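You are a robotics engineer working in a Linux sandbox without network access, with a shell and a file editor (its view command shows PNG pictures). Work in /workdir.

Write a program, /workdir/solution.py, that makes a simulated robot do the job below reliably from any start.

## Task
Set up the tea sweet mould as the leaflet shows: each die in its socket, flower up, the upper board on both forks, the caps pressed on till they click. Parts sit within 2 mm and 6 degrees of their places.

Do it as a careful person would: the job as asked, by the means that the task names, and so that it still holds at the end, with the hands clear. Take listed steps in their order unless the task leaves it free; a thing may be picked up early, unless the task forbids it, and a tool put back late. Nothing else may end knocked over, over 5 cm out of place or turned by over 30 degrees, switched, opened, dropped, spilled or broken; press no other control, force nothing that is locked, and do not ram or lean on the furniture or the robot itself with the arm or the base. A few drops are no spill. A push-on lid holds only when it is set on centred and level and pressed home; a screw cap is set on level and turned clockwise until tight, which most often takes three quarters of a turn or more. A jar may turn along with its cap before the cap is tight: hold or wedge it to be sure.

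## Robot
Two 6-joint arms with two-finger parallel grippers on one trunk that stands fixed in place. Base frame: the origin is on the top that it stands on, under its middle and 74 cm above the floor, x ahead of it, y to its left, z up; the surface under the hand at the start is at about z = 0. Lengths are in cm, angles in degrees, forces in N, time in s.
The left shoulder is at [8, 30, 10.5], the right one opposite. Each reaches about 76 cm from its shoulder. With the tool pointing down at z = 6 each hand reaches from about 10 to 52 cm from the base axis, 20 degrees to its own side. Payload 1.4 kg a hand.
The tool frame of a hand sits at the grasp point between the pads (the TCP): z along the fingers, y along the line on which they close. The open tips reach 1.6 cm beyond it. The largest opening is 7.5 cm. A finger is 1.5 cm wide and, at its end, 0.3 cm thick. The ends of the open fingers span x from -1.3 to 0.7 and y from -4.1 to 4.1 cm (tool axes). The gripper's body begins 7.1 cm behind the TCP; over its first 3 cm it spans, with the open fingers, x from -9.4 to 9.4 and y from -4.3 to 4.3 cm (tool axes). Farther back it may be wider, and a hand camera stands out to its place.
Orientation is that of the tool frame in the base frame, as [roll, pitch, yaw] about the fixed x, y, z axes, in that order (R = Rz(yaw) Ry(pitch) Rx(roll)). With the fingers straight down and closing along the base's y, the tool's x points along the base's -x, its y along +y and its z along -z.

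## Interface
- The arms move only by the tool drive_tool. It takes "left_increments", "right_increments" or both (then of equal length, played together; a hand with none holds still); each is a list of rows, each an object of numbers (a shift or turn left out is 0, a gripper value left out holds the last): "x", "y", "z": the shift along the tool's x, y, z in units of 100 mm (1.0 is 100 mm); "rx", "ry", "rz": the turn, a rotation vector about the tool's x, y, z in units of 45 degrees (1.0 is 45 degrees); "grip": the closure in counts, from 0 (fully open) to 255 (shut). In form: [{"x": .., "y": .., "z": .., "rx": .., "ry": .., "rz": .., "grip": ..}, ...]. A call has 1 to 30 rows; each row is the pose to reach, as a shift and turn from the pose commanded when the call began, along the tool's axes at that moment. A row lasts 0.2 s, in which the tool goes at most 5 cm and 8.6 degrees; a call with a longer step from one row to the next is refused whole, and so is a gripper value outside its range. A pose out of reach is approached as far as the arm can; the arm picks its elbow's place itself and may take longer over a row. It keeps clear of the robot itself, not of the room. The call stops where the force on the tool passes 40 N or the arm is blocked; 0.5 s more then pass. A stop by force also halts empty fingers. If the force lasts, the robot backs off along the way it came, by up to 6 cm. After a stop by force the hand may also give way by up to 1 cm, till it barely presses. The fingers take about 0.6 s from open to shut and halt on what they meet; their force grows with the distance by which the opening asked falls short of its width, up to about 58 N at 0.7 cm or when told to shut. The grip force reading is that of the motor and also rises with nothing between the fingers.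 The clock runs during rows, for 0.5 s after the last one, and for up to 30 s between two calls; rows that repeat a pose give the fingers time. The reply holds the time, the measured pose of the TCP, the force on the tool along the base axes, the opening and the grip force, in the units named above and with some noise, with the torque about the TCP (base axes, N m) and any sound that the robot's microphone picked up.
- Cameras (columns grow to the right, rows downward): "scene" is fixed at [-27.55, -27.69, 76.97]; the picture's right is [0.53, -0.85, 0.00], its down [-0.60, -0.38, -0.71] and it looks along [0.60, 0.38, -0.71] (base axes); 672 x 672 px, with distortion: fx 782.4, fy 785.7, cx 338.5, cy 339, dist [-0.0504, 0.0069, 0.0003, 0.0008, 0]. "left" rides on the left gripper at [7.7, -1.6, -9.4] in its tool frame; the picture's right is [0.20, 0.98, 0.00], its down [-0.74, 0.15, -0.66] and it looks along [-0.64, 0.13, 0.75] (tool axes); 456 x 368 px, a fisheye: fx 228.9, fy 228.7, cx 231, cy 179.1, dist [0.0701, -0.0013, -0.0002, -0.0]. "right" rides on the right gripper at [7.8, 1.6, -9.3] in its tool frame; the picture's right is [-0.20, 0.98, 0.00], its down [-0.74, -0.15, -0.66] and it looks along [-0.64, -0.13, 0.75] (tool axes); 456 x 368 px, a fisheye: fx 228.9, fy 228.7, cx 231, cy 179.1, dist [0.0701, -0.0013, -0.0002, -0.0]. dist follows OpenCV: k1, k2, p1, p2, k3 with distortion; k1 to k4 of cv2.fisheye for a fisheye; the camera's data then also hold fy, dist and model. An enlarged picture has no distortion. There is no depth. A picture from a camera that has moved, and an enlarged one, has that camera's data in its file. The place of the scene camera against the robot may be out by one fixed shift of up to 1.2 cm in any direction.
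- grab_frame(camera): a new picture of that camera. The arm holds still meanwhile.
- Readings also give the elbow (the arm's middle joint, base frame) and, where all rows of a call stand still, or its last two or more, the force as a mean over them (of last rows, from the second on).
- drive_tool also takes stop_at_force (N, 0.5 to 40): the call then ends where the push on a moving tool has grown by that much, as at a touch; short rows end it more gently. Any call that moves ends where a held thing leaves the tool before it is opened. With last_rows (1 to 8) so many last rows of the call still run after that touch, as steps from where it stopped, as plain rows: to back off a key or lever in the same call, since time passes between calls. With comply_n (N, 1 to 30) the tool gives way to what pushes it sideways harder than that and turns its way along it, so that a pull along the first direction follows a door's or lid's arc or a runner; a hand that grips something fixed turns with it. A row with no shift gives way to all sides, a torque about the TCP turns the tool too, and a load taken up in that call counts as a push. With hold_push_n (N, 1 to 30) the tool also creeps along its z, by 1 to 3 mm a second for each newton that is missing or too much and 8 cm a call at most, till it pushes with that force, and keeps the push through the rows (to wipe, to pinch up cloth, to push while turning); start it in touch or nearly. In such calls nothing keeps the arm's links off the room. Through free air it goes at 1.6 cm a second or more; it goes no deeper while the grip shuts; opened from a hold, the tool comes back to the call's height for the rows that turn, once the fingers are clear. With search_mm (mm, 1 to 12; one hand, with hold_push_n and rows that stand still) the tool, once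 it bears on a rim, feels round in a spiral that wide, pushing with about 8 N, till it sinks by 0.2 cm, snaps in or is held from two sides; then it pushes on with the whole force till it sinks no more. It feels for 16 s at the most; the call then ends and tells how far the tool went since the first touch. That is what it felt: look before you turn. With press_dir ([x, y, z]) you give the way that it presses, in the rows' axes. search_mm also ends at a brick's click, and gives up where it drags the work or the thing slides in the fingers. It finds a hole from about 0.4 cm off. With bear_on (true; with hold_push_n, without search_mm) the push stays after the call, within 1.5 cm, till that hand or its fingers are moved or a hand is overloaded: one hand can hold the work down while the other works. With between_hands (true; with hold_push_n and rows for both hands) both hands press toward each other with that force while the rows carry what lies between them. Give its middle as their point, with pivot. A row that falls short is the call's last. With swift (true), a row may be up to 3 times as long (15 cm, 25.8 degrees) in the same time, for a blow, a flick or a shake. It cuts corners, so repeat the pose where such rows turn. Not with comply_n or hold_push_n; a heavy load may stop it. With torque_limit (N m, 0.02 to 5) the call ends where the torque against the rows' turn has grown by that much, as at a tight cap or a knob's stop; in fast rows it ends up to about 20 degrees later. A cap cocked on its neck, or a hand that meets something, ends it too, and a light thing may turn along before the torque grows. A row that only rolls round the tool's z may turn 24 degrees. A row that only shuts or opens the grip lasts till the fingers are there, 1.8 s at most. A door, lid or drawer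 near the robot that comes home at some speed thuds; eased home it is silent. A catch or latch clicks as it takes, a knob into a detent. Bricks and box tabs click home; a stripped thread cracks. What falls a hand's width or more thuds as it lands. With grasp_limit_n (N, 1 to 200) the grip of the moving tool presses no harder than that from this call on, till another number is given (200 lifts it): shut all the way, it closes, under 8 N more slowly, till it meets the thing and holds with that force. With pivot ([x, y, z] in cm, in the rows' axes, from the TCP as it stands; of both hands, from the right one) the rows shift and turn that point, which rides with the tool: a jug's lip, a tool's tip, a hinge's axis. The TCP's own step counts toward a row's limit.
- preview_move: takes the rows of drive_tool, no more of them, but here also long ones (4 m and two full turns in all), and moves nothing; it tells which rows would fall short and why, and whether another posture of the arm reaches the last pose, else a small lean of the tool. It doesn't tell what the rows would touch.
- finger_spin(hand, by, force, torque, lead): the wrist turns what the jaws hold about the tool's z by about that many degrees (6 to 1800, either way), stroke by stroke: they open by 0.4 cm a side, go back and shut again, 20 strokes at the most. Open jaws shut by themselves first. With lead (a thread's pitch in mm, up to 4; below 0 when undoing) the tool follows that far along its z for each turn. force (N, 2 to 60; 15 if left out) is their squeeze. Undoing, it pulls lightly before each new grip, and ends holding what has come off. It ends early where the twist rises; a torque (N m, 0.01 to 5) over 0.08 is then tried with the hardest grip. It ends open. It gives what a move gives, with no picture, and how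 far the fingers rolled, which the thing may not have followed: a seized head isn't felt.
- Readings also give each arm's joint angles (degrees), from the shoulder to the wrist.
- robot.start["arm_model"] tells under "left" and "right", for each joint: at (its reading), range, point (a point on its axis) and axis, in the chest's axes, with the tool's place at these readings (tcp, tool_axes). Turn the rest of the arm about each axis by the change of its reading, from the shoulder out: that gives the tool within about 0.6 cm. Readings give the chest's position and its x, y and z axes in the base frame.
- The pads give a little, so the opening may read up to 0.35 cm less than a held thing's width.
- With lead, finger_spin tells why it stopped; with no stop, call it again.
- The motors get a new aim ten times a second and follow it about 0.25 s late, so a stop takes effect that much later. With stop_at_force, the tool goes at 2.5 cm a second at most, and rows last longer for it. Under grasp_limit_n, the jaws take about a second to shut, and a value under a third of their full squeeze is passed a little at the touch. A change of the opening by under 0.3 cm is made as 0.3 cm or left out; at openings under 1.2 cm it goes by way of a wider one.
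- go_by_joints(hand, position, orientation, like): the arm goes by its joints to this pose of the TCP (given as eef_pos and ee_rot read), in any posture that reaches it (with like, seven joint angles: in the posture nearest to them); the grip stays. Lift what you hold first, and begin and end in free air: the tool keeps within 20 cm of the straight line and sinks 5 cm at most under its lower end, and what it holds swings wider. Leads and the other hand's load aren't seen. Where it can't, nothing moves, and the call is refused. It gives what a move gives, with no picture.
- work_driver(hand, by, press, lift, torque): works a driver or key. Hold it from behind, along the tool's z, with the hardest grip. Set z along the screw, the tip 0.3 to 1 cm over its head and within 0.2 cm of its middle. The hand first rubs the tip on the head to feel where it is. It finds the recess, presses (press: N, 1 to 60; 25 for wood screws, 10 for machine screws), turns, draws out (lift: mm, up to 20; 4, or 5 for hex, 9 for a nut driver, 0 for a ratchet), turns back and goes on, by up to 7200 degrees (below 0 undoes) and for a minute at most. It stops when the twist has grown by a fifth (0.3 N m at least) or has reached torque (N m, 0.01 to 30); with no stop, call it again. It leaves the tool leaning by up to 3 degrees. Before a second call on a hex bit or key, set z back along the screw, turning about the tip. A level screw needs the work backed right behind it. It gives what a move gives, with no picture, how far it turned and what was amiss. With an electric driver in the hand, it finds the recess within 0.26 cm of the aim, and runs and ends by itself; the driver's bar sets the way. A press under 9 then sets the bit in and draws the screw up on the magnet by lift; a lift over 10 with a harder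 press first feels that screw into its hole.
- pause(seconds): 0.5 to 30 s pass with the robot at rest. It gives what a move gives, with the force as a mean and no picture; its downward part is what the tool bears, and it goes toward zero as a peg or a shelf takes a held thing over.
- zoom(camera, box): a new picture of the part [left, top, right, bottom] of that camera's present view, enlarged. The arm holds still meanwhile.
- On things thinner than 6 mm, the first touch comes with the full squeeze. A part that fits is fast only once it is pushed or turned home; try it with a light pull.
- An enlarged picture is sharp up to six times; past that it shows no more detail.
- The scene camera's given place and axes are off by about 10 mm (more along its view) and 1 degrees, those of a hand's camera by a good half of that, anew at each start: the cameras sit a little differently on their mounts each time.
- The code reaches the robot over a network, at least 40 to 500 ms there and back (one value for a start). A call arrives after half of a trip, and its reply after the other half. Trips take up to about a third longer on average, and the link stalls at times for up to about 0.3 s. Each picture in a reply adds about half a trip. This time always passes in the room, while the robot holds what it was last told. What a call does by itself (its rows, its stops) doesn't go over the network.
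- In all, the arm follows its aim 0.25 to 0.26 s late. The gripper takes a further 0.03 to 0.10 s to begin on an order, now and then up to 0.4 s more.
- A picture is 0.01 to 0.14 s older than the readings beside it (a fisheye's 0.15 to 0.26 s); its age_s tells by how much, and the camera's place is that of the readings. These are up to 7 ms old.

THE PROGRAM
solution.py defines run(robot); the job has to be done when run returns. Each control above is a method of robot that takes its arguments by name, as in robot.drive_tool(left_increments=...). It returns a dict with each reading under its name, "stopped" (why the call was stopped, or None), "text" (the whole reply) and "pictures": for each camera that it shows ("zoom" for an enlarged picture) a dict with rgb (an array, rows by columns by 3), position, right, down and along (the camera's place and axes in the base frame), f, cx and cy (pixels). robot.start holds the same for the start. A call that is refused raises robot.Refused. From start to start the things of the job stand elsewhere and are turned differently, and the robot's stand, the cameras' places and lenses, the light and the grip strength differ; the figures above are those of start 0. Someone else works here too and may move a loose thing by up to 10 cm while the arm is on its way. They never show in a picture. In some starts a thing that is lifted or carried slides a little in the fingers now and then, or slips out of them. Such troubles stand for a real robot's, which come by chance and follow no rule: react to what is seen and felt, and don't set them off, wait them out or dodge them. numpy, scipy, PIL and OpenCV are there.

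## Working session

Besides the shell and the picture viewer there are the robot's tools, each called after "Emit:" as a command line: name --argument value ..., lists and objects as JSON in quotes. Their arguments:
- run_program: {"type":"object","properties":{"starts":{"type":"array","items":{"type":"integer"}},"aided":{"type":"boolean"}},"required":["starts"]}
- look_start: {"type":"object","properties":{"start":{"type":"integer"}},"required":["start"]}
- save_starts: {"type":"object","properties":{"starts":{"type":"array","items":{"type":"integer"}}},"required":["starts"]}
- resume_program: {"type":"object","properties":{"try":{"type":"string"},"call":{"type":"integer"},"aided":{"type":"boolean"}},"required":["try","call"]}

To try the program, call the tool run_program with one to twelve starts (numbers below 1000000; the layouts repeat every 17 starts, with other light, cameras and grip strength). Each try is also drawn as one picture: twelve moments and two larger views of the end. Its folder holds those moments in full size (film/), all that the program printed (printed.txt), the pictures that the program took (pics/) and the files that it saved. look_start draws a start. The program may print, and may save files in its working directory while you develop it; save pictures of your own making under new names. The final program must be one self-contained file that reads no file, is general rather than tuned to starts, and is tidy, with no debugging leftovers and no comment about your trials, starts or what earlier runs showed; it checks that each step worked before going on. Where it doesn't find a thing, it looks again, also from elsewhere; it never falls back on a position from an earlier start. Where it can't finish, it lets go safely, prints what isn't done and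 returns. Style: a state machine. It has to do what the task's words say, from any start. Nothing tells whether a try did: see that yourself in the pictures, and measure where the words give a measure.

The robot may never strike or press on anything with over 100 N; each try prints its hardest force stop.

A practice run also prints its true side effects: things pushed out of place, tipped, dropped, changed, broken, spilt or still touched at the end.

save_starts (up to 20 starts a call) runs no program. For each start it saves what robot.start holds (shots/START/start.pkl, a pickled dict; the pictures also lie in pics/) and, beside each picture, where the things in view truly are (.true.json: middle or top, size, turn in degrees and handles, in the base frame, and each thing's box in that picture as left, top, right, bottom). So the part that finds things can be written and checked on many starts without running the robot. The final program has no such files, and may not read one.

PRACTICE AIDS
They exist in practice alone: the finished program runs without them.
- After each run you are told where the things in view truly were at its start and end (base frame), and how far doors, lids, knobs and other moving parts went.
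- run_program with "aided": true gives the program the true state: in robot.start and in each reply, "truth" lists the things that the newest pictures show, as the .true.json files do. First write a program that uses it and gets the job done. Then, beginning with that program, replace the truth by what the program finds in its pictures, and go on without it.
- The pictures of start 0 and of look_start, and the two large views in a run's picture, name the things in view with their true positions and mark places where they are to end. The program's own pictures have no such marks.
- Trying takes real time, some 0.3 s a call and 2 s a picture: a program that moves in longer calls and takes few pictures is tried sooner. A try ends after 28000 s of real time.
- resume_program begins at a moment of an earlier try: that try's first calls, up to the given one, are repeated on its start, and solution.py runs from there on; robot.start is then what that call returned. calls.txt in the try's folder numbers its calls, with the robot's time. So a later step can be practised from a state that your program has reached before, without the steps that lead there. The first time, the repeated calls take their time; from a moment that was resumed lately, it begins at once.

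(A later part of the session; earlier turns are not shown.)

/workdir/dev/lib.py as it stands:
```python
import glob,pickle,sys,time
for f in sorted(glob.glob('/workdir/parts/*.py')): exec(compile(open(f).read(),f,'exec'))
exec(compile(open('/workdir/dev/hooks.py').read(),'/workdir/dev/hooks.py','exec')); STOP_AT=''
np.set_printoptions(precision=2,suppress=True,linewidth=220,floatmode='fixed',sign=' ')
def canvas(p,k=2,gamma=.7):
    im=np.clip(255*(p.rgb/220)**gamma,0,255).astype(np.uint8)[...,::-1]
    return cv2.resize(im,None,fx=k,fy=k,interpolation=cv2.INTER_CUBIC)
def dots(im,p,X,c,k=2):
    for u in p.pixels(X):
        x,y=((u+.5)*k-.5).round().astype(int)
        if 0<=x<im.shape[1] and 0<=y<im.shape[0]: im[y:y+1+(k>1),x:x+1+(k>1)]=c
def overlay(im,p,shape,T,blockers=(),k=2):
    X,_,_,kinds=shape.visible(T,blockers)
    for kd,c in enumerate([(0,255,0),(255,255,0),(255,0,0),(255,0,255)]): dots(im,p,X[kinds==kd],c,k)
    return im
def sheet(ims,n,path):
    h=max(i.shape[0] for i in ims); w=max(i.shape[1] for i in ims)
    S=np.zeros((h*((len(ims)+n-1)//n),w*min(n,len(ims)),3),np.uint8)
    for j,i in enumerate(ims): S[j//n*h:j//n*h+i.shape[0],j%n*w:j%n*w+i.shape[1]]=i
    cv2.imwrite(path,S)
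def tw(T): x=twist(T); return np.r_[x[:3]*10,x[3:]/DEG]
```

```bash
cd /workdir && cat parts/d_belief.py parts/e_world.py
```

```text
# ---------------------------------------------------------------- belief

OFFSETS = np.array([0.2, 0.3, 0.3, 3.2, 2.2, 3.2]) * DEG  # by which the readings of the joints may be off
PLAY = np.array([0.08, 0.06, 0.06, 0.12, 0.1, 0.1]) * DEG  # what each move leaves unknown of the joints
BACKLASH = 0.12 * DEG  # of the first joint, to either side


class Belief:
    """A Kalman filter over the errors of the arms and cameras and the poses of the things.

    Each entry is a pose in its parent's frame, or six joint errors. A hand's name stands for its true tool frame.
    """

    def __init__(self):
        self.value, self.parent, self.block = {}, {}, {}
        self.covariance = np.zeros((0, 0))
        self.readings, self.backlash, self.levers = {}, {}, {}

    def set(self, name, value, doubt, parent=None):
        if name not in self.block:
            self.block[name] = slice(len(self.covariance), len(self.covariance) + 6)
            self.covariance = np.pad(self.covariance, (0, 6))
        block = self.block[name]
        self.covariance[block] = self.covariance[:, block] = 0
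        self.covariance[block, block] = doubt
        self.value[name], self.parent[name] = value, parent

    def loosen(self, name, doubt):
        self.covariance[self.block[name], self.block[name]] += doubt

    def add_arm(self, hand, q):
        """Round the posture q, the offsets of the joints turn the tool much more than they shift it."""
        self.readings[hand], self.backlash[hand] = q, 0.0
        tcp = pose(tool_pose(hand, q)[:3, 3])
        self.set(hand + ' base', np.eye(4), spread(0.5, 0.3, tcp))
        self.set(hand + ' offsets', np.zeros(6), np.diag(OFFSETS ** 2))
        self.set(hand + ' play', np.zeros(6), np.diag(PLAY ** 2))
        self.levers[hand] = adjoint(inv(tcp))[:3] @ joint_twists(hand, q)
        tie = np.eye(len(self.covariance))
        tie[self.block[hand + ' base'], self.block[hand + ' offsets']][:3] = -self.levers[hand]
        self.covariance = tie @ self.covariance @ tie.T

    def move(self, hand, q):
        """Takes in new joint readings. An error that is unusually large also changes with the posture."""
        travel = q - self.readings[hand]
        self.readings[hand] = q
        self.backlash[hand] = np.clip(self.backlash[hand] - travel[0], -BACKLASH, BACKLASH)
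        kept = math.exp(-norm(travel) / (4 * DEG))
        block = self.block[hand + ' play']
        self.value[hand + ' play'] *= kept
        self.covariance[block] *= kept
        self.covariance[:, block] *= kept
        self.loosen(hand + ' play', np.diag(PLAY ** 2) * (1 - kept ** 2))
        self.loosen(hand + ' offsets', np.diag(PLAY ** 2) * 0.2 * norm(travel))
        excess = np.maximum(abs(self.levers[hand] @ self.value[hand + ' offsets']) - 1.3, 0)
        self.loosen(hand + ' base', spread(0.3 * excess + 0.1 * norm(excess), 0) * norm(travel[:4]))

    def _slack(self, hand, q):
        """By how much the true joint angles exceed the readings q."""
        slack = np.zeros_like(q) + self.value[hand + ' offsets'] + self.value[hand + ' play']
        slack[..., 0] += self.backlash[hand]
        slack[..., 1] += (0.26 + 0.41 * np.sin(q[..., 1])) * DEG
        return slack

    def links(self, hand, q):
        """The true link poses at the readings q."""
        return [self.value[hand + ' base'] @ T for T in link_poses(hand, q + self._slack(hand, q))]

    def joints(self, hand, T):
        """The readings at which the tool truly is at T."""
        q = solve_joints(hand, inv(self.value[hand + ' base']) @ T)
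        return q - self._slack(hand, q)

    def _locate(self, name):
        """A frame's pose, and the twist in the base frame that each error gives it."""
        if name is None:
            return np.eye(4), np.zeros((6, len(self.covariance)))
        if name in HANDS:
            T, effect = self._locate(name + ' base')
            q = self.readings[name] + self._slack(name, self.readings[name])
            effect[:, self.block[name + ' offsets']] = effect[:, self.block[name + ' play']] = \
                adjoint(T) @ joint_twists(name, q)
            return T @ tool_pose(name, q), effect
        T, effect = self._locate(self.parent[name])
        T = T @ self.value[name]
        effect[:, self.block[name]] = adjoint(T)
        return T, effect

    def pose(self, name, frame=None):
        return inv(self._locate(frame)[0]) @ self._locate(name)[0]

    def _effect(self, name, frame):
        T, effect = self._locate(name)
        return adjoint(inv(T)) @ (effect - self._locate(frame)[1])

    def doubt(self, name, frame=None):
        """The covariance, in its own axes, of one frame's pose in another."""
        effect = self._effect(name, frame)
        return effect @ self.covariance @ effect.T

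    def attach(self, name, parent, doubt):
        """From now on the thing moves with this parent."""
        self.set(name, self.pose(name, parent), doubt, parent)

    def surprise(self, name, frame, fit):
        """By how many standard deviations a measured pose is off the expected one."""
        miss = fit.miss(self.pose(name, frame))
        return math.sqrt(miss @ np.linalg.solve(self.doubt(name, frame) + fit.error, miss))

    def measure(self, name, frame, fit, extra_error=0.0):
        """Takes in a measured pose of one frame in another."""
        before, change = dict(self.value), np.zeros(len(self.covariance))
        for _ in range(3):
            effect = self._effect(name, frame)
            shared = effect @ self.covariance
            gain = np.linalg.solve(shared @ effect.T + fit.error + extra_error, shared).T
            change = gain @ (fit.miss(self.pose(name, frame)) + effect @ change)
            for key, value in before.items():
                step = change[self.block[key]]
                self.value[key] = value + step if value.ndim == 1 else value @ from_twist(step)
        self.covariance -= gain @ shared
        self.covariance = (self.covariance + self.covariance.T) / 2


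# ---------------------------------------------------------------- seeing

SURE_FIT, GOOD_FIT, BAD_FIT = 0.8, 0.55, 0.4
UNLIKELY = 4.5  # standard deviations
NEAR = 14
LEAST_AREA = {'white': 150, 'wood': 25, 'yellow': 2.0, 'red': 1.2}  # of a patch that may be a thing


def read_pose(reply, hand):
    return pose(reply[hand + '_eef_pos'], Rotation.from_euler('xyz', reply[hand + '_ee_rot'], True).as_matrix())


def level_doubt(T, shifts, degrees):
    """The doubt of a thing at T that may have slid and turned on a level surface."""
    return spread((shifts, shifts, 0.02), (0.1, 0.1, degrees), pose(rotation=T[:3, :3].T))


class Thing:
    def __init__(self, name, kind):
        self.name, self.kind, self.shape = name, kind, SHAPES[kind]
        self.known = False
        self.seat = None  # the place on the mould where it has been seen to sit
        self.clicked = False
        self.may_have_fallen = False
        self.failures = []  # the hands and joint readings at which work on it went wrong
        self.impasses = 0  # how often no move was found for it


class View:
    """A camera's whole picture."""

    def __init__(self, camera, data):
        self.camera, self.frame, self.picture = camera, camera + ' camera', Picture(data)
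        self.enlarged = []
        self.seen = set()


class World:
    """What the robot knows of itself and the things, and the looking that keeps it up to date."""

    def __init__(self, robot):
        self.robot = robot
        self.belief, self.random = Belief(), np.random.default_rng(0)
        self.leaflet, self.lower = Thing('leaflet', 'leaflet'), Thing('lower board', 'lower')
        self.upper = Thing('upper board', 'upper')
        self.things = [self.leaflet, self.lower, self.upper]
        self.things += [Thing(f'{kind} die', kind) for kind in DIES]
        self.things += [Thing(f'{kind} {number}', kind) for kind in ('fork', 'cap') for number in (1, 2)]
        self.gap = {}
        self.puzzles = []  # spots where something showed that couldn't be told
        cameras = {name: Picture(data).pose for name, data in robot.start['pictures'].items()}
        self.belief.set('scene camera', cameras['scene'], spread((0.9, 0.9, 1.3), 0.9))
        for hand in HANDS:
            tool = read_pose(robot.start, hand)
            self.belief.add_arm(hand, solve_joints(hand, tool))
            self.belief.set(hand + ' camera', inv(tool) @ cameras[hand], spread(0.7, 0.4), hand)
        self.read(robot.start)

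    def read(self, reply):
        for hand in HANDS:
            self.belief.move(hand, solve_joints(hand, read_pose(reply, hand)))
            self.gap[hand] = reply[hand + '_finger_gap']

    def pose(self, thing):
        return self.belief.pose(thing.name)

    def travelled(self, thing, T):
        """How far the thing is, at most, from where it would be at T."""
        return norm(apply(self.pose(thing) - T, thing.shape.skin)).max()

    def holder(self, thing):
        parent = self.belief.parent.get(thing.name)
        return parent if thing.known and parent in HANDS else None

    def loose(self):
        return [thing for thing in self.things if thing.known and not thing.seat and not self.holder(thing)]

    def robot_bodies(self, postures):
        """The robot's bodies with their poses. Of the arms, only those count whose joint readings are given."""
        bodies = [(MAST, np.eye(4))] + [(ARM_FOOT, pose(arm_base(hand))) for hand in HANDS]
        for hand, q in postures.items():
            links = self.belief.links(hand, q)
            bodies += [*zip(LINKS, links), (gripper_body(round(self.gap[hand], 1)), links[-1])]
        return bodies

    def parts(self, thing):
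        """The things that are seated on this one."""
        return [part for part in self.things if part.seat and thing is self.lower]

    def look_of(self, thing):
        parts = [(part.shape, self.belief.pose(part.name, thing.name)) for part in self.parts(thing)]
        return Assembly(thing.shape, parts) if parts else thing.shape

    def blockers(self, frame=None, skip=None, hands=HANDS):
        """The solids of the robot and of the things, in a frame."""
        back = inv(self.belief.pose(frame))
        margin = 1.0 if frame == 'scene camera' else 0.1
        solids = [solid for body, T in self.robot_bodies({hand: self.belief.readings[hand] for hand in hands})
                  for solid in place_solids(body.solids, back @ T, margin)]
        others = [thing for thing in self.things if thing not in (skip, *self.parts(skip))]
        return solids + self._solids(frame, others, -0.03)

    def _solids(self, frame, things, margin):
        return [solid for thing in things if thing.known and (self.lower.known or not thing.seat)
                for solid in place_solids(thing.shape.solids, self.belief.pose(thing.name, frame), margin)]

    def grab(self, camera):
        return View(camera, self.robot.grab_frame(camera=camera)['pictures'][camera])

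    def enlarge(self, view, points):
        """A list with an enlarged picture of these points of the camera's frame; empty if they are out of view."""
        pixels, size = view.picture.pixels(points), view.picture.size
        pixels = pixels[view.picture.shows(pixels, -10)]
        if not len(pixels):
            return []
        half = np.clip(0.6 * np.ptp(pixels, axis=0).max() + 6, size[0] / 12, size[1] / 2)
        middle = np.clip((pixels.min(0) + pixels.max(0)) / 2, half, size - half)
        reply = self.robot.zoom(camera=view.camera, box=[int(v) for v in np.r_[middle - half, middle + half]])
        return [Picture(reply['pictures']['zoom'], view.picture.table_colour)]

    def see_fingers(self, hand):
        """Finds where the hand's camera sits, from the fingers in its picture."""
        view, shape = self.grab(hand), fingers_shape(self.gap[hand])
        guess = self.belief.pose(hand, view.frame)
        pictures = [view.picture] + self.enlarge(view, apply(guess, shape.edges[:, 0]))
        fit = Fit(shape, pictures, guess, self.belief.doubt(hand, view.frame)).search(0.25).refine()
        note('fingers', hand, fit=fit)  # dev
        if fit.quality > GOOD_FIT:
            self.belief.measure(hand, view.frame, fit, spread(0.02, 1.0))
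        return fit.quality > GOOD_FIT

    def track(self, thing, view, closely=False):
        """Corrects the belief by what the view shows of a known thing.

        Gives True if it is seen, False if it should show but doesn't, and None if the view can't tell.
        """
        name, shape, belief = thing.name, self.look_of(thing), self.belief
        guess, doubt = belief.pose(name, view.frame), belief.doubt(name, view.frame)
        blockers = self.blockers(view.frame, thing)
        alike = [other for other in self.things if other is not thing and other.shape.colour == shape.colour]
        backdrop = self._solids(view.frame, alike, 0.05)
        points = shape.visible(guess, blockers)[0]
        if view.picture.shows(view.picture.pixels(points)).sum() * shape.spacing < 1.8 * shape.radius:
            return None
        pictures = (self.enlarge(view, points) if closely else view.enlarged) + [view.picture]

        setting = blockers, backdrop, 0.0 if shape.colour == 'yellow' else 0.5
        fit = first = Fit(shape, pictures, guess, doubt + spread(0.05, 6 / shape.radius), *setting)
        if np.trace(doubt[:3, :3]) + np.trace(doubt[3:, 3:]) * shape.radius ** 2 / 3 > 0.35 ** 2:
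            fit.search(0.4)
        fit.refine()
        if fit.quality < 0.7 or belief.surprise(name, view.frame, fit) > UNLIKELY:
            if not closely and not view.enlarged:
                return self.track(thing, view, closely=True)
            note('  first', name, view.camera, fit=fit)  # dev
            for shifts, swing in ((0.5, 0.05), (0.4, 0.4), (0.8, 0.7)):
                wider = Fit(shape, pictures, guess, first.doubt + self._stirred(thing, shifts, swing), *setting)
                if wider.search(0.4).refine().quality > fit.quality - 0.01:
                    fit = wider
                    if fit.quality > SURE_FIT:
                        break
            if fit.quality > GOOD_FIT and belief.surprise(name, view.frame, fit) > UNLIKELY:
                note('  MOVED', name, belief.surprise(name, view.frame, fit))  # dev
                belief.loosen(name, self._stirred(thing, 0.8, 0.7))
        note('track', name, view.camera, belief.surprise(name, view.frame, fit), fit=fit)  # dev
        if fit.quality < GOOD_FIT:
            plain = fit.sharpness * shape.radius > 18 and fit.expected > 3 * shape.radius
            return False if plain and fit.quality < BAD_FIT else None
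        belief.measure(name, view.frame, fit, spread(0.5, 3) * (thing is self.leaflet))
        view.seen.add(thing)
        return True

    def _stirred(self, thing, shifts, swing):
        """The doubt of a thing that may have shifted by so much, and turned so that its ends swung by so much."""
        degrees = swing / thing.shape.radius / DEG
        if self.belief.parent[thing.name]:
            return spread(shifts, degrees + 5 * swing, pose(thing.shape.middle))
        return level_doubt(self.pose(thing), shifts, degrees)

    def on_table(self, points, margin=0.0):
        """Which of the points are over the table, at the back of which the leaflet stands."""
        x, y, _ = apply(inv(levelled(self.pose(self.leaflet))), points).T
        return (abs(x) < 65 - margin) & (abs(y + 28) < 39 - margin)

    def table_grid(self):
        """Points all over the part of the table that is in reach."""
        points = np.mgrid[0:76:4, -72:73:4, 1:2].reshape(3, -1).T.astype(float)
        points = points[np.hypot(points[:, 0] - 6, abs(points[:, 1]) - 30) < 68]
        return points[self.on_table(points, 4)] if self.leaflet.known else points

    def unseen(self, view, points):
        """Those of the points that the view doesn't show well."""
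        seen = apply(inv(self.belief.pose(view.frame)), points)
        shown = view.picture.shows(view.picture.pixels(seen), 20) & (norm(seen) < view.picture.focal[0] / 5.5)
        return points[~shown | hidden(seen, np.zeros(3), self.blockers(view.frame))]

    def scan(self, view, near=None):
        """Checks the loose things that the view shows, and looks in it for the others; if asked, near a spot only."""
        for thing in sorted(self.loose(), key=lambda thing: thing is not self.lower):
            if thing in view.seen or near is not None and (
                    thing is self.leaflet or norm(apply(self.pose(thing), thing.shape.skin) - near).min() > NEAR):
                continue
            if self.track(thing, view) is False and thing is not self.leaflet:
                note('  GONE', thing.name)  # dev
                thing.known = False
        for colour in LEAST_AREA:
            if (colour == 'white') == self.leaflet.known:
                continue
            tried = np.zeros(view.picture.size[::-1], bool)
            for _ in range(12):
                sought = [thing for thing in self.things if thing.shape.colour == colour
                          and not (thing in view.seen or thing.seat or self.holder(thing))]
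                pixels = self._strange_patch(view, colour, tried, near) if sought else None
                if pixels is None:
                    break
                if not self._identify(view, sought, pixels):
                    tried[pixels[:, 1], pixels[:, 0]] = True

    def _strange_patch(self, view, colour, tried, near):
        """The pixels of the largest patch of a colour that no known thing accounts for."""
        picture, camera = view.picture, self.belief.pose(view.frame)
        mask = cv2.morphologyEx((picture.maps[colour] > 0.5).astype(np.uint8), cv2.MORPH_CLOSE, np.ones((3, 3)))
        pixels = np.argwhere(mask & ~tried)[:, ::-1]
        rays = picture.rays(pixels)
        distance = camera[2, 3] / np.maximum(-rays @ camera[2, :3], 0.2)
        points = rays * distance[:, None]
        x, y, _ = apply(camera, points).T
        keep = picture.shows(pixels) & (x > -8) & (np.hypot(x - 6, abs(y) - 30) < (110 if colour == 'white' else 78))
        if self.leaflet.known:
            keep &= self.on_table(apply(camera, points), -5)
        if near is not None:
            keep &= np.hypot(x - near[0], y - near[1]) < NEAR
        same = [thing for thing in self.things if thing.shape.colour in (colour, 'white', 'red')]
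        bodies = self.robot_bodies(self.belief.readings) if colour == 'white' else []
        if colour == 'yellow' and self.lower.known:
            bodies.append((BRASS_AND_LABEL, self.pose(self.lower)))
        solids = self._solids(view.frame, same, 0.5)
        solids += [solid for body, T in bodies for solid in place_solids(body.solids, inv(camera) @ T, 0.5)]
        keep[keep] = ~hidden(points[keep], np.zeros(3), solids)
        area = np.zeros(mask.shape)
        area[pixels[keep, 1], pixels[keep, 0]] = (distance[keep] / picture.focal[0]) ** 2
        mask = cv2.morphologyEx((area > 0).astype(np.uint8), cv2.MORPH_OPEN, np.ones((5, 5)))
        labels = cv2.connectedComponents(mask)[1]
        areas = np.bincount(labels.ravel(), (area * mask).ravel())
        return np.argwhere(labels == areas.argmax())[:, ::-1] if areas.max() > LEAST_AREA[colour] else None

    def _identify(self, view, sought, pixels):
        """Tries each kind of thing of its colour on a patch, and takes in the one that fits if it is sought."""
        camera, colour, random = self.belief.pose(view.frame), sought[0].shape.colour, self.random
        small = colour in ('yellow', 'red')
        seeds = random.choice(pixels, 200 if small else 900)
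        rays = view.picture.rays(seeds + random.normal(size=seeds.shape) * 0.25 * pixels.std(0)) @ camera[:3, :3].T
        rays /= np.maximum(-rays[:, 2:], 0.1)
        spots = camera[:3, 3] + rays * (camera[2, 3] - 2)
        pictures = [view.picture]
        if colour != 'white':
            pictures = self.enlarge(view, apply(inv(camera), spots + 1.5 * unit(random.normal(size=spots.shape))))
            pictures += [] if small and pictures else [view.picture]
        blockers = self.blockers(view.frame)
        backdrop = self._solids(view.frame, [thing for thing in self.things if thing.shape.colour == colour], 0.05)
        fallen = {thing.kind for thing in sought if thing.may_have_fallen and not thing.known}
        kinds = {thing.kind: self.look_of(thing) for thing in self.things if thing.shape.colour == colour}
        levels = self._levels(camera[:3, 3], np.median(rays, 0))
        upright = [(kind, np.eye(4)) for kind in kinds]
        otherwise = [(kind, shift(z=level) @ rest) for kind in kinds if kind in fallen
                     for level in levels for rest in SHAPES[kind].rests[0 if level else 1:]]
        results = []
        for ways in (upright, otherwise):
            for kind, rest in ways:
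                shape = kinds[kind]
                for T in rough_poses(shape, rest, pictures[-1], camera, rays):
                    self.belief.set('candidate', T, level_doubt(T, 0.2 + shape.radius / 15, 30 / shape.radius + 1))
                    guess = self.belief.pose('candidate', view.frame)
                    height_doubt = T[2, :3] @ self.belief.doubt('candidate', view.frame)[:3, :3] @ T[2, :3]
                    sight = np.r_[inv(guess)[:3, 3] / camera[2, 3], 0, 0, 0]
                    doubt = self.belief.doubt('candidate') + spread(0.1, 1.0) + height_doubt * np.outer(sight, sight)
                    fit = Fit(shape, pictures, guess, doubt, blockers, backdrop, 0.4 * (colour == 'wood'))
                    fit.search(2 * shape.spacing, 500).refine()
                    results.append((fit.quality + 0.2 * fit.paint - 0.08 * (rest[2, 2] < 0.9), fit, kind, T))
            if not results:
                return False
            score, fit, kind, T = max(results, key=lambda result: result[0])
            if fit.quality > SURE_FIT + 0.05:
                break
        rival = max((result[0] for result in results if result[2] != kind), default=0)
        note('identify', kind, view.camera, 'rival', rival, T[:3, 3], yaw_of(T) / DEG, tilt_of(T) / DEG, fit=fit)  # dev
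        found = camera @ fit.pose
        distances = {thing: norm(self.pose(thing)[:2, 3] - found[:2, 3]) if thing.known else 3
                     for thing in sought if thing.kind == kind and (fit.quality > SURE_FIT or not thing.known)}
        if fit.quality < GOOD_FIT + 0.1 * small or score < rival + 0.05 or fit.expected < 2.2 * fit.shape.radius \
                or min(distances.values(), default=NEAR) >= NEAR:
            self.puzzles.append(np.median(spots, 0))
            return False
        thing = min(distances, key=distances.get)
        T = pose(np.r_[found[:2, 3], T[2, 3]]) @ turn('z', yaw_of(found @ inv(T))) @ pose(rotation=T[:3, :3])
        self.belief.set(thing.name, T, level_doubt(T, 5, 20) + (spread(0.5, 3) if thing is self.leaflet else 0))
        self.belief.measure(thing.name, view.frame, fit)
        thing.known = True
        view.seen.add(thing)
        return True

    def _levels(self, eye, ray):
        """The heights of the surfaces that a thing seen along a ray may lie on. The ray falls by 1."""
        levels = [0.0]
        for board in self.things:
            if board.known and board.shape.colour == 'wood' and not self.holder(board):
                T = self.pose(board)
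                top = T[2, 3] + board.shape.height
                spot = apply(inv(T), eye + ray * (eye[2] - top - 1.3))
                if (abs(spot[:2]) < board.shape.outline.max(0) + 1.5).all():
                    levels += [top, SOCKET_FLOOR] if board is self.lower else [top]
        return levels
```

```bash
cd /workdir && cat parts/f_plan.py parts/h_moves.py; cat s n build.sh; cat dev/cm.py dev/rl.py dev/hooks.py
```

```text
# ---------------------------------------------------------------- planning

HOVER = 4.5  # the hand comes down on a thing, and leaves it, over this height
ROOMY = 2.2  # clearance that is enough on the way


def box_distance(points, half, rounding):
    x, y, z = np.moveaxis(abs(points) - half + (rounding, rounding, 0), -1, 0)
    side = np.hypot(np.maximum(x, 0), np.maximum(y, 0)) + np.minimum(np.maximum(x, y), 0) - rounding
    return np.hypot(np.maximum(side, 0), np.maximum(z, 0)) + np.minimum(np.maximum(side, z), 0)


def finger_balls():
    """Balls (x, y, z, radius) that stand for the shut fingers but their very ends, with a margin."""
    levels, *sides = np.array(FINGER_ROOM).T
    balls = []
    for z in (1.0, 0.3, -0.5, -1.5, -2.6, -3.7, -5.2):
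        x0, x1, _, thick = (np.interp(z, levels, side) for side in sides)
        for x in np.linspace(x0 + thick / 2, x1 - thick / 2, math.ceil((x1 - x0) / (0.5 + thick * 0.7)) + 1):
            balls += [(x, y, z, thick / 2 + 0.07 * (1 - z)) for y in (-thick / 2, thick / 2)]
    return np.array(balls)


FINGER_BALLS = finger_balls()
HAND_BALLS = np.array([(x, y, -7.8, 2.2) for x in (-8, -4.5, -1) for y in (-2.8, 0, 2.8)]
                      + [(-4.4, 0, z, 3.9) for z in (-11, -14.5, -18)]
                      + [(1.5, 0, -12, 2.0), (4.5, -0.5, -11.5, 2.4), (8.1, -1.6, -10.7, 2.4)])  # the left hand's
LINK_BALLS = (np.array([(0, 0, 15, 5.0), (0, 0, 21, 5.5), (0, 0, 27, 6.0)]),
              np.array([(-6, 0, z, 5.2) for z in (2, 8, 14, 19, 24.5)]),
              np.array([(-6.2, 0, 7.2, 5.0), (-3.5, 0, 2, 5.0)]))


def joint_room(hand, q):
    """The least angle that is left to a joint's limit, or to the stretched arm; below 0 if out of reach."""
    low, high = joint_limits(hand)
    low[2] = 30 * DEG
    low[0], high[0] = max(low[0], -135 * DEG), min(high[0], 135 * DEG)
    return np.nan_to_num(np.minimum(q - low, high - q).min(-1), nan=-1)


def box_set_distance(points, boxes):
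    """From each point to the nearest of the boxes, up to 11."""
    result = np.full(points.shape[:-1], 11.0)
    x, y, z = np.moveaxis(points, -1, 0).astype(np.float32)
    for T, half, rounding in boxes:
        reach = abs(T[:3, :3]) @ half + 11
        near = (z < T[2, 3] + reach[2]) & (abs(x - T[0, 3]) < reach[0]) & (abs(y - T[1, 3]) < reach[1])
        result[near] = np.minimum(result[near], box_distance(apply(inv(T), points[near]), half, rounding))
    return result


def place_boxes(body, T, margin=0.0):
    return [(T @ frame, half + margin, rounding + margin) for frame, half, rounding in body.boxes]


class Space:
    """The room in which one arm moves, or in which it is to work on a thing while the other arm is parked."""

    def __init__(self, world, hand, work=None):
        self.belief, self.hand, self.gap, self.random = world.belief, hand, world.gap[hand], world.random
        self.failures = [q for side, q in work.failures if side == hand] if work else []
        self.caution = max(1 - 0.12 * work.impasses, 0.7) if work else 1  # scales the room left round the hand
        other = OTHER[hand]
        bodies = world.robot_bodies({other: parked(other) if work else self.belief.readings[other]})
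        self.robot_boxes = [box for body, T in bodies for box in place_boxes(body, T)]
        if world.leaflet.known:
            self.boxes = place_boxes(BEHIND_LEAFLET, levelled(world.pose(world.leaflet)))
        else:
            self.boxes = place_boxes(LEAFLET_ROOM, np.eye(4))
        self.load = np.zeros((0, 4))
        for thing in world.things:
            if thing is work or not thing.known:
                continue
            if world.holder(thing) == hand:
                self.load = np.pad(apply(self.belief.pose(thing.name, hand), thing.shape.skin), ((0, 0), (0, 1)))
            else:
                doubt = math.sqrt(self.belief.doubt(thing.name, hand).diagonal()[:3].max())
                margin = 0 if work else np.clip(1.5 * doubt - 0.8, 0, 3)
                self.boxes += place_boxes(thing.shape, world.pose(thing), margin)

    def _clearances(self, q, gaps):
        """For each row of joint readings, how clear the arm and its load are of the things, and of the robot."""
        links = self.belief.links(self.hand, q)
        balls = np.vstack([FINGER_BALLS, HAND_BALLS * (1, SIDE[self.hand], 1, self.caution), self.load])
        points = apply(links[-1], balls[:, :3])
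        opening = links[-1][:, :3, 1] * np.reshape(gaps, (-1, 1)) / 2
        points[:, :len(FINGER_BALLS)] += np.sign(FINGER_BALLS[:, 1:2]) * opening[:, None]
        frame, half, _ = LINKS[0].boxes[0]
        upper_arm = (box_distance(apply(inv(links[0] @ frame), points), half, 1.5) - balls[:, 3]).min(1)
        points = np.hstack([points] + [apply(T, link[:, :3]) for T, link in zip(links, LINK_BALLS)])
        radii = np.vstack([balls, *LINK_BALLS])[:, 3]
        return ((np.minimum(box_set_distance(points, self.boxes), points[..., 2]) - radii).min(1),
                np.minimum((box_set_distance(points, self.robot_boxes) - radii).min(1), upper_arm))

    def clearance(self, q):
        return np.minimum(*self._clearances(q, self.gap))

    def effort(self, tools, gaps, lifts, lenient=False):
        """How awkward each tool pose is to reach, along with the poses shifted from it by the lifts."""
        stages = [self.belief.joints(self.hand, pose(lift) @ tools) for lift in [np.zeros(3), *lifts]]
        room = np.min([joint_room(self.hand, q) for q in stages], 0)
        tilt = np.arccos(np.clip(-tools[:, 2, 2], -1, 1))
        good = (room > (0 if lenient else 4 * DEG)) & (tilt < 65 * DEG) & (abs(tools[:, 2, 1]) < 0.55)
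        clear = np.full((2, len(tools)), 11.0)
        for q in (stages[0], stages[-1]):
            for chunk in np.array_split(np.flatnonzero(good), good.sum() // 2000 + 1):
                clear[:, chunk] = np.minimum(clear[:, chunk], self._clearances(q[chunk], gaps[chunk]))
            good &= clear.min(0) > (-0.15 if lenient else 0.15)
        cost = (tilt / (30 * DEG)) ** 2 + 8 * abs(tools[:, 2, 1]) + 3 * ramp(room, 18 * DEG, 4 * DEG) ** 2 \
            + 4 * ramp(clear[0], 0.75, 0.15) ** 2 + 5 * ramp(clear[1], 3.0, 0.5) \
            + 0.1 * stages[0][:, 5] ** 2 + ramp(stages[0][:, 2], 80 * DEG, 30 * DEG)
        for q in self.failures:
            cost += 3 * ramp(norm(stages[0] - q), 45 * DEG, 10 * DEG)
        return np.where(good, cost, np.inf)

    def route(self, goal):
        """Joint readings to pass on the way to the goal, or None."""
        ends = np.array([self.belief.readings[self.hand], goal])
        scale = np.array([40, 40, 35, 25, 18, 10])  # roughly how far each joint moves the hand
        snug = np.minimum(self.clearance(ends), ROOMY) - 0.15
        care = 1.0

        def free(q):
            needed = (snug + 0.1 * care ** 2 * norm((q[:, None] - ends) * scale)).min(1)
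            return self.clearance(q) > np.minimum(needed, care * ROOMY)

        def passable(a, b):
            return free(np.linspace(a, b, int(norm((b - a) * scale) / 0.7) + 2)).all()

        if passable(*ends):
            return ends
        random = self.random
        for count, care in ((300, 1.0), (900, 1.0), (900, 0.6)):
            share = np.clip(random.uniform(-0.5, 1.5, (count, 3)), 0, 1)[:, [0, 1, 1, 1, 2, 2]]
            share[::2] = share[::2, :1]
            detours = (random.normal(size=(count, 6)) - (0, 1, 0.5, 0, 0, 0)) * random.uniform(1, 4, (count, 1)) ** 2
            nodes = ends[0] + share * (ends[1] - ends[0]) + detours / scale
            raised = random.uniform((-40, 35, 10, -10), (20, 130, 85, 10), (count // 10, 4)) * DEG
            nodes[:4 * len(raised), 1:5] = np.tile(raised, (4, 1))
            nodes = nodes[joint_room(self.hand, nodes) > 2 * DEG]
            nodes = np.vstack([ends, nodes[free(nodes)]])
            lengths = norm((nodes[:, None] - nodes) * scale) ** 1.1 + 3
            checked = {}
            for _ in range(count // 2):
                total, before = dijkstra(lengths, indices=1, return_predecessors=True)
                if np.isinf(total[0]):
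                    break
                path = [0]
                while path[-1] != 1:
                    path.append(before[path[-1]])
                for a, b in zip(path, path[1:]):
                    if (a, b) not in checked:
                        checked[a, b] = passable(nodes[a], nodes[b])
                    if not checked[a, b]:
                        lengths[a, b] = lengths[b, a] = np.inf
                        lengths[max(a, b)] += 0.5
                if all(checked[step] for step in zip(path, path[1:])):
                    return nodes[path]
        return None

    def viewpoints(self, points, solids, distance, slope):
        """Joint readings, the best first, at which the camera sees the points from about this distance and slope."""
        low, high = joint_limits(self.hand)
        target = points.mean(0)
        q = self.random.uniform(low, high, (40000, 6)) * (0.35, 0.7, 1, 1, 0.6, 0.95)
        q[:, 0] += math.atan2(*(target - arm_base(self.hand))[1::-1])
        q = q[(joint_room(self.hand, q) > 5 * DEG) & (abs(q[:, 1:4].sum(1) - 160 * DEG) < 50 * DEG)]
        cameras = self.belief.links(self.hand, q)[-1] @ self.belief.value[self.hand + ' camera']
        sight = target - cameras[:, :3, 3]
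        aim = (cameras[:, :3, :3] @ unit((0, -0.4, 1)) * unit(sight)).sum(1)
        cost = 40 * (1 - aim) + abs(norm(sight) - distance) / 6 + 3 * abs(np.arcsin(-unit(sight)[:, 2]) - slope) \
            + 0.3 * norm(q - self.belief.readings[self.hand])
        best = np.argsort(cost)[:250]
        best = best[(self.clearance(q[best]) > ROOMY + 1.5) & (aim[best] > 0.9)][:40]
        shown = np.array([1 - hidden(points, eye, solids).mean() for eye in cameras[best, :3, 3]])
        return q[best[np.argsort(cost[best] - 8 * shown)]]


# ---------------------------------------------------------------- choosing moves

STEPS = dict.fromkeys(DIES, 2) | {'fork': 3, 'upper': 4, 'cap': 5}  # as the leaflet numbers them


class Seat:
    """A part's place on the lower board, and the shifts by which the part comes in."""

    def __init__(self, name, kind, place, way, leeway=0.3):
        self.name, self.kind, self.place, self.way, self.leeway = name, kind, place, np.array(way, float), leeway

    def misplacement(self, T):
        """How a part at T, in the lower board's frame, is off this place."""
        options = inv(self.place) @ T @ SHAPES[self.kind].symmetries
        return options[np.trace(options, axis1=1, axis2=2).argmax()]

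    def foot_shifts(self, T):
        foot = ring(SHAPES[self.kind].outline, 0)
        return apply(self.misplacement(T), foot) - foot

    def misfit(self, T):
        """Under 1 if the part sits in this place."""
        off = twist(self.misplacement(T))
        return max(*abs(off[:3]) / self.leeway, norm(off[3:]) / (12 * DEG), self.foot_shifts(T)[:, 2].max() / 0.36)


SEATS = [Seat(f'{kind} die', kind, shift(die[1], 0, SOCKET_FLOOR), [(0, 0, 4.5), (0, 0, 1.45)])
         for kind, die in DIES.items()]
SEATS.append(Seat('upper board', 'upper', shift(z=UPPER_Z), [(0, 0, 5.2), (0, 0, 3.95), (0, 0, 2.7)]))
for end_name, end_turn in (('diamond', turn('z', 0)), ('round', turn('z', math.pi))):
    SEATS.append(Seat(f'fork by the {end_name} die', 'fork', end_turn @ shift(FORK_X, 0, BOARD_TOP),
                      [(0.4, 0, 6.6), (0.4, 0, 5.5), (0.03, 0, 0.8)], (0.14, 0.3, 0.25)))
    SEATS.append(Seat(f'cap by the {end_name} die', 'cap', end_turn @ shift(POST_X, 0, CAP_Z),
                      [(0, 0, 3.0), (0, 0, 1.45)]))

PICK_SPARE, RELEASE_SPARE = 1.8, 0.9  # by how much the fingers open wider than a thing
REGRASP_COST = 6.0


class Move:
    """One pick and place: to a seat, or to a pose on the table from where the thing is gripped anew."""

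    def __init__(self, cost, thing, hand, grasp, width, target):
        self.cost, self.thing, self.hand, self.grasp, self.width, self.target = cost, thing, hand, grasp, width, target


def table_spots(world, thing):
    """Poses, clear of everything, at which a thing may be set down."""
    random, space = world.random, Space(world, HANDS[0], thing)
    rests = thing.shape.rests[:1 + round(tilt_of(world.pose(thing)) / (100 * DEG))]
    poses = []
    for _ in range(1500):
        x, y, yaw = random.uniform((14, -46, 0), (44, 46, 2 * math.pi))
        T = flat_pose(x, y * random.choice((0.4, 1)), yaw) @ rests[random.integers(len(rests))]
        points = apply(T, thing.shape.skin)
        if world.on_table(points, 6).all() and box_set_distance(points, space.boxes + space.robot_boxes).min() > 3:
            poses.append(T)
            if len(poses) == 60 * len(rests):
                break
    return poses


def plan_move(world, thing, seats, direct=True, regrasp=False):
    """The easiest first move that takes a thing toward one of the seats."""
    shape, now = thing.shape, world.pose(thing)
    tools, widths, costs = (np.array(column) for column in zip(*shape.grasps))
    grasps = shape.symmetries[:, None] @ tools
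    spaces = [Space(world, hand, thing) for hand in HANDS]

    def efforts(T, spare, lifts=(HOVER * UP,)):
        """By hand, symmetry and grasp."""
        gaps = np.tile(np.minimum(widths + spare, OPEN), len(grasps))
        return np.array([space.effort((T @ grasps).reshape(-1, 4, 4), gaps, lifts).reshape(grasps.shape[:2])
                         for space in spaces])

    goals = [world.pose(world.lower) @ seat.place for seat in seats]
    targets = list(seats)
    onward = np.array([1.5 * efforts(T, RELEASE_SPARE, seat.way[::-1] @ T[:3, :3].T).min(1)
                       for T, seat in zip(goals, seats)]) + costs
    if regrasp:
        spots = table_spots(world, thing)
        at_spot = np.array([efforts(T, PICK_SPARE).min(1) for T in spots]).reshape(-1, *onward.shape[1:])
        targets += spots
        for _ in range(3):
            rest_of_way = (at_spot + onward.min(0)).min((1, 2), keepdims=True)
            onward = np.vstack([onward[:len(seats)], at_spot + costs + rest_of_way + REGRASP_COST])
    if not direct:
        onward[:len(seats)] = np.inf
    total = efforts(now, PICK_SPARE) + onward[:, :, None]
    target, hand, symmetry, grasp = np.unravel_index(total.argmin(), total.shape)
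    return Move(total.min(), thing, HANDS[hand], grasps[symmetry, grasp], widths[grasp], targets[target])


#!/usr/bin/env python
"""s [RUNPREFIX]: one-line summaries of a batch"""
import glob,sys,re
pre=sys.argv[1] if len(sys.argv)>1 else sorted(glob.glob('/workdir/runs/*'))[-1].split('/')[-1][:3]
for d in sorted(glob.glob('/workdir/runs/%s*'%pre),key=lambda d:int(d.split('start')[1])):
    try: L=open(d+'/notes.txt').read().split('\n')
    except OSError: print(d,'no notes'); continue
    c=lambda k:sum(k in l for l in L)
    print(d.split('/')[-1],[l for l in L if ' END ' in l][-1],'| tbl',c('STATE set_down'),'wig',c('WIGGLED'),'ins',c('INSERTED'),'mov',c('MOVED'),'gone',c('GONE'),'press',[l.split()[3] for l in L if 'PRESSED' in l and 'snap' in l],'OK' if 'Not done' not in open(d+'/printed.txt').read() and not c('CRASH') else 'FAILED')
    S=[l.split()[0]+l.split('SETBACK')[1][:70] for l in L if 'SETBACK' in l]
    if S: print('     ',' | '.join(S[:6]),'...%d'%len(S) if len(S)>6 else '')
    if c('CRASH'): print('      CRASH',L[-7:-3])
#!/bin/bash
# notes of the newest run of a start
cat $(ls -d /workdir/runs/*start$1 | tail -1)/notes.txt
#!/bin/bash
# ./build.sh [stop-state] -> dev build with logging;  ./build.sh final -> clean build
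cd /workdir
if [ "$1" = final ]; then cat parts/*.py | grep -v '# dev$' > solution.py
else (cat parts/*.py dev/hooks.py; echo "STOP_AT = '$1'") > solution.py; fi
python -c "import solution" && (python -m pyflakes solution.py 2>/dev/null; wc -l solution.py)
"""cmd.py RUN HAND FROM TO : commanded vs measured joints"""
from lib import *
def commands(L):
    C={h:read_pose(L['log'][0][2],h) for h in HANDS}
    for n,(nm,k,rep) in enumerate(L['log']):
        if isinstance(rep,str): continue
        if nm=='go_by_joints': C[k['hand']]=pose(k['position'],Rotation.from_euler('xyz',k['orientation'],True).as_matrix())
        if nm=='drive_tool':
            h=next(h for h in HANDS if h+'_increments' in k)
            R=[C[h]@from_twist(np.array([row[a] for a in ('x','y','z','rx','ry','rz')])*np.repeat((10,45*DEG),3)) for row in k[h+'_increments']]
            bad=bool(rep['stopped'] or any('out of reach' in a for a in rep))
            yield n,h,[C[h]]+R,rep,bad
            C[h]=read_pose(rep,h) if bad else R[-1]
if __name__=='__main__':
    np.set_printoptions(precision=1)
    L=pickle.load(open(sorted(glob.glob('/workdir/runs/*'+sys.argv[1]))[-1]+'/log.pkl','rb'))
    for n,h,R,rep,bad in commands(L):
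        if h==sys.argv[2] and int(sys.argv[3])<=n<=int(sys.argv[4]):
            T=read_pose(rep,h); q=solve_joints(h,T)
            print(n,len(R)-1,'q',q/DEG,'lead',(solve_joints(h,R[-1])-q)/DEG,'p',T[:3,3],'dp',R[-1][:3,3]-T[:3,3],'F',np.round(rep[h+'_contact_force']).astype(int),'!'*bad)
import glob,pickle,cv2
def load(tag):
    d=sorted(glob.glob('/workdir/runs/*'+tag))[-1]; L=pickle.load(open(d+'/log.pkl','rb'))
    files=sorted(glob.glob(d+'/pics/*.png'),key=lambda f:int(f.split('/')[-1].split('_')[0]))[3:]
    calls=[n for n,(_,_,r) in enumerate(L['log']) if n and isinstance(r,dict) and r['pictures']]
    L['file']=dict(zip(calls,files)); L['dir']=d
    return L
def data(L,n):
    (c,d),=L['log'][n][2]['pictures'].items(); return {**d,'rgb':cv2.imread(L['file'][n])[...,::-1].copy()}


# ---- development hooks
import pickle, time, traceback, os
DEV = dict(n=0, t=0.0, log=[], lines=[], fits=[], job=None, t0=time.time())
def tw(T): x = twist(T); return np.r_[x[:3] * 10, x[3:] / DEG]
def _fmt(a):
    if isinstance(a, np.ndarray): return '[' + ' '.join('%.1f' % v for v in a.ravel()) + ']'
    if isinstance(a, (float, np.floating)): return '%.2f' % a
    return str(a)
def note(*a, fit=None):
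    s = '%d %.0fs ' % (DEV['n'], DEV['t']) + ' '.join(map(_fmt, a))
    if fit is not None:
        s += ' F%d q%.2f p%.2f e%.0f s%.0f ' % (len(DEV['fits']), fit.quality, fit.paint, fit.expected, fit.sharpness) + _fmt(tw(from_twist(fit.offset)))
        X, _, _, k = fit._edges()
        DEV['fits'].append([(p.call, p.pixels(X).astype(np.float32), k.astype(np.int8)) for p in fit.pictures])
        DEV.setdefault('refit', []).append(dict(line=s, kind=next((n for n, v in SHAPES.items() if v is fit.shape), None), parts=[(next(n for n, v in SHAPES.items() if v is a), b) for a, b in getattr(fit.shape, 'parts', [])[1:]], lenience=fit.lenience, guess=fit.guess, doubt=fit.doubt, pose=fit.pose, error=fit.error,
            blockers=[b.astype(np.float32) for b in fit.blockers], backdrop=[b.astype(np.float32) for b in fit.backdrop], calls=[p.call for p in fit.pictures], table=fit.pictures[0].table_colour))
    if a[0] == 'STATE':
        w = DEV['job'].world
        DEV.setdefault('states', []).append((DEV['n'], a[1], {t.name: w.pose(t) for t in w.things if t.known}))
        if a[1] == STOP_AT: raise SystemExit
    DEV['lines'].append(s)
_init = Picture.__init__
def _pinit(self, data, *a): _init(self, data, *a); self.call = data.get('call')
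Picture.__init__ = _pinit
class _Rec:
    def __init__(s, r): s.r = r; s.start = r.start; s.Refused = r.Refused; s.keep('start', {}, r.start)
    def keep(s, name, k, r):
        for c, p in r.get('pictures', {}).items(): p['call'] = '%03d_%s' % (DEV['n'], c)
        DEV['t'] = r.get('time', DEV['t'])
        DEV['log'].append((name, k, {**r, 'pictures': {c: {a: b for a, b in p.items() if a != 'rgb'} for c, p in r.get('pictures', {}).items()}}))
    def __getattr__(s, name):
        def f(**k):
            try: r = getattr(s.r, name)(**k)
            except s.Refused as e:
                DEV['n'] += 1; DEV['log'].append((name, k, str(e))); raise
            DEV['n'] += 1; s.keep(name, k, r)
            odd = {a: b for a, b in r.items() if not a.startswith(('left_', 'right_', 'chest', 'taken')) and 'joints allow' not in a and 'times; it' not in a and a not in ('text', 'time', 'pictures', 'truth') and b is not None}
            if odd: note('REPLY', odd)
            return r
        return f
def run(robot):
    try:
        DEV['job'] = Job(_Rec(robot)); DEV['job'].run()
    except SystemExit: pass
    except Exception:
        note('CRASH', traceback.format_exc()); raise
    finally:
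        note('END', 'cpu', time.process_time(), 'wall', time.time() - DEV['t0'])
        open('notes.txt', 'w').write('\n'.join(DEV['lines']) + '\n')
        pickle.dump({k: DEV.get(k) for k in ('log', 'fits', 'states', 'refit')}, open('log.pkl', 'wb'))
```

```bash
cd /workdir && ./n 31 | awk '$1>=455 && $1<=485' | cut -c1-330; cd dev; python cm.py start31 right 455 482
```

```text
456 640s   nudge 0.09 [0.7 0.5 0.4 0.1 -0.3 0.1]
457 641s   nudge 0.20 [-0.7 0.9 -5.4 0.7 0.5 0.2]
458 642s   nudge 0.14 [-0.5 -0.3 3.8 -0.4 -0.0 -0.4]
459 644s   nudge 0.15 [0.7 1.1 -2.1 0.3 -0.0 0.2]
461 644s track lower board right 0.97 F223 q0.80 p0.00 e72 s34 [0.5 0.4 0.2 0.1 -0.0 -0.0]
461 644s track cap 1 right 1.42 F224 q0.81 p0.00 e9 s39 [1.0 -0.4 -0.1 0.4 1.9 0.3]
461 644s align 0.18 [1.0 1.2 -2.5 1.0 -0.2 0.1]
462 646s   nudge 0.08 [-0.6 -0.4 0.3 -0.0 0.2 -0.1]
464 646s track lower board right 1.01 F225 q0.78 p0.00 e68 s32 [0.4 0.2 0.3 0.1 -0.1 -0.1]
464 646s track cap 1 right 1.10 F226 q0.83 p0.00 e9 s39 [1.0 -0.2 0.1 -0.2 1.1 -0.4]
464 646s align 0.07 [-0.4 -0.5 0.1 0.3 0.3 -0.4]
467 650s   first lower board right F227 q0.77 p0.00 e73 s39 [-1.2 2.5 -1.6 -1.1 0.6 -0.2]
467 650s   MOVED lower board 11.26
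467 650s track lower board right 5.13 F228 q0.77 p0.00 e73 s39 [-1.2 2.5 -1.6 -1.1 0.6 -0.2]
467 650s track cap 1 right 2.16 F229 q0.83 p0.00 e8 s40 [-0.4 -0.1 0.3 0.7 4.0 -1.0]
467 650s INSERTED cap by the round die [1.0 -0.9 8.9 -1.5 -0.2 0.5]
468 657s REPLY {'heard': 'snap'}
470 657s track lower board right 4.11 F230 q0.92 p0.00 e95 s47 [1.2 -1.2 0.9 0.4 -0.2 -0.3]
470 657s track cap 1 right 1.16 F231 q0.80 p0.00 e8 s39 [0.8 -0.2 0.2 -0.3 -1.1 -0.1]
470 657s WIGGLED cap by the round die [0.4 0.9 0.6 -0.5 0.2 0.5]
470 657s STATE press
471 660s REPLY {'right hand out of reach, approached as far as the arm can': "row 7 (row 7: the arm would meet the robot's body; short by 0.4 cm and 1.0 degrees)"}
471 660s SETBACK a pose was out of reach
471 660s STATE recover
478 673s STATE choose
478 673s STATE inspect
479 673s SETBACK row 1 steps farther than a row can; nothing moved
479 673s STATE recover
479 673s STATE choose
479 673s STATE inspect
480 673s SETBACK row 1 steps farther than a row can; nothing moved
480 673s STATE recover
480 673s STATE choose
480 673s STATE inspect
481 673s SETBACK row 1 steps farther than a row can; nothing moved
481 673s STATE recover
481 673s STATE choose
481 673s STATE inspect
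482 673s SETBACK row 1 steps farther than a row can; nothing moved
482 673s STATE recover
482 673s STATE choose
482 673s STATE inspect
483 673s SETBACK row 1 steps farther than a row can; nothing moved
483 673s STATE recover
483 673s STATE choose
483 673s STATE inspect
484 673s SETBACK row 1 steps farther than a row can; nothing moved
484 673s STATE recover
484 673s STATE choose
484 673s STATE inspect
485 673s SETBACK row 1 steps farther than a row can; nothing moved
485 673s STATE recover
485 673s STATE choose
485 673s STATE inspect
455 3 q [ 48.1 -39.1 154.1   1.6  12.7   9.4] lead [ 0.2 -0.1 -0.2  0.3  0.2  0.1] p [ 27.8 -10.1  11.6] dp [-0.1  0.1  0.1] F [ 0  0 -1] 
456 6 q [ 49.5 -39.3 152.6   6.1  14.7  11.3] lead [ 0.2  0.0 -0.1 -0.0  0.5 -0.0] p [ 27.2 -10.4  11.4] dp [ 0.1 -0.0  0.1] F [ 0  0  0] 
457 3 q [ 49.5 -38.6 153.3   5.3  14.9  10.6] lead [ 0.2  0.1 -0.1  0.0  0.5 -0.0] p [ 27.3 -10.5  10.8] dp [ 0.0 -0.0  0.0] F [-1  1  0] 
458 4 q [ 49.6 -39.5 152.2   6.3  15.3  11.3] lead [ 0.1 -0.2 -0.2 -0.1  0.1  0.2] p [ 27.3 -10.4  11.7] dp [ 0.0  0.1  0.3] F [ 0  0 -1] 
459 3 q [ 49.6 -39.2 153.0   5.7  14.8  11.1] lead [-0.3  0.4  0.1 -0.5 -0.3 -0.3] p [ 27.2 -10.4  11.1] dp [ 0.1 -0.0 -0.2] F [ 0  0  1] 
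462 4 q [ 49.5 -39.7 153.4   4.8  15.3  10.6] lead [-0.3 -0.3  0.2 -0.4 -0.1 -0.2] p [ 27.4 -10.5  11.4] dp [ 0.1 -0.1  0.1] F [ 0  0  1] 
465 9 q [ 48.9 -39.3 156.7  -1.5  13.9  10.1] lead [ 0.1  0.7  0.9  0.7  0.1  0.2] p [ 27.7 -10.1  10.7] dp [-0.4 -0.3 -1.2] F [-2 -1  4] 
468 24 q [ 49.0 -38.6 157.4  -1.6  14.1  10.0] lead [-0.1  0.0  0.2  0.8 -0.1  0.3] p [ 27.5 -10.3   9.9] dp [-0.2 -0.2 -0.4] F [ 0  1  0] 
471 17 q [ 49.3 -38.3 157.6  -0.7  13.6  10.4] lead [-0.4 -0.3 -0.0 -0.1  0.3 -0.1] p [ 27.1 -10.3   9.3] dp [ 0.2 -0.2  0.2] F [ 4  3  7] !
473 4 q [ 49.3 -38.6 157.7   0.2  14.1  10.7] lead [ 0.0  0.3 -0.1 -0.9 -0.5 -0.3] p [ 27.0 -10.6   9.1] dp [ 0.1  0.3  0.2] F [  0   0  10] 
474 8 q [ 48.3 -39.0 152.3  12.2  13.2  10.9] lead [ 0.6 -1.9 -1.2 -3.4  0.5 -0.5] p [ 26.3 -11.7   9.5] dp [ 0.8  1.1  2.8] F [ 0  0  7] 
475 2 q [ 48.0 -39.0 152.3  12.2  12.8  10.6] lead [ 1.0 -2.0 -1.2 -3.4  0.9 -0.2] p [ 26.3 -11.8   9.5] dp [ 0.8  1.2  2.8] F [-1  1  6] 
476 7 q [ 47.3 -36.4 146.4  22.8  12.1  10.7] lead [ 0.4 -3.8 -1.0 -2.9  0.3 -0.4] p [ 25.6 -12.8   9.7] dp [ 0.8  1.0  3.2] F [-1  0  7] 
477 7 q [ 46.5 -31.5 142.9  37.5  11.4   9.7] lead [ 0.5 -5.6 -3.5 -7.4  0.4  0.6] p [ 22.9 -15.9   7.0] dp [ 2.8  3.2  6.0] F [ 0  0  0] 
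478 2 q [ 46.6 -31.5 142.9  37.5  11.4   9.8] lead [ 0.4 -5.6 -3.5 -7.5  0.4  0.5] p [ 22.8 -15.9   7.0] dp [ 2.8  3.1  5.9] F [ 0  0  0] 
```

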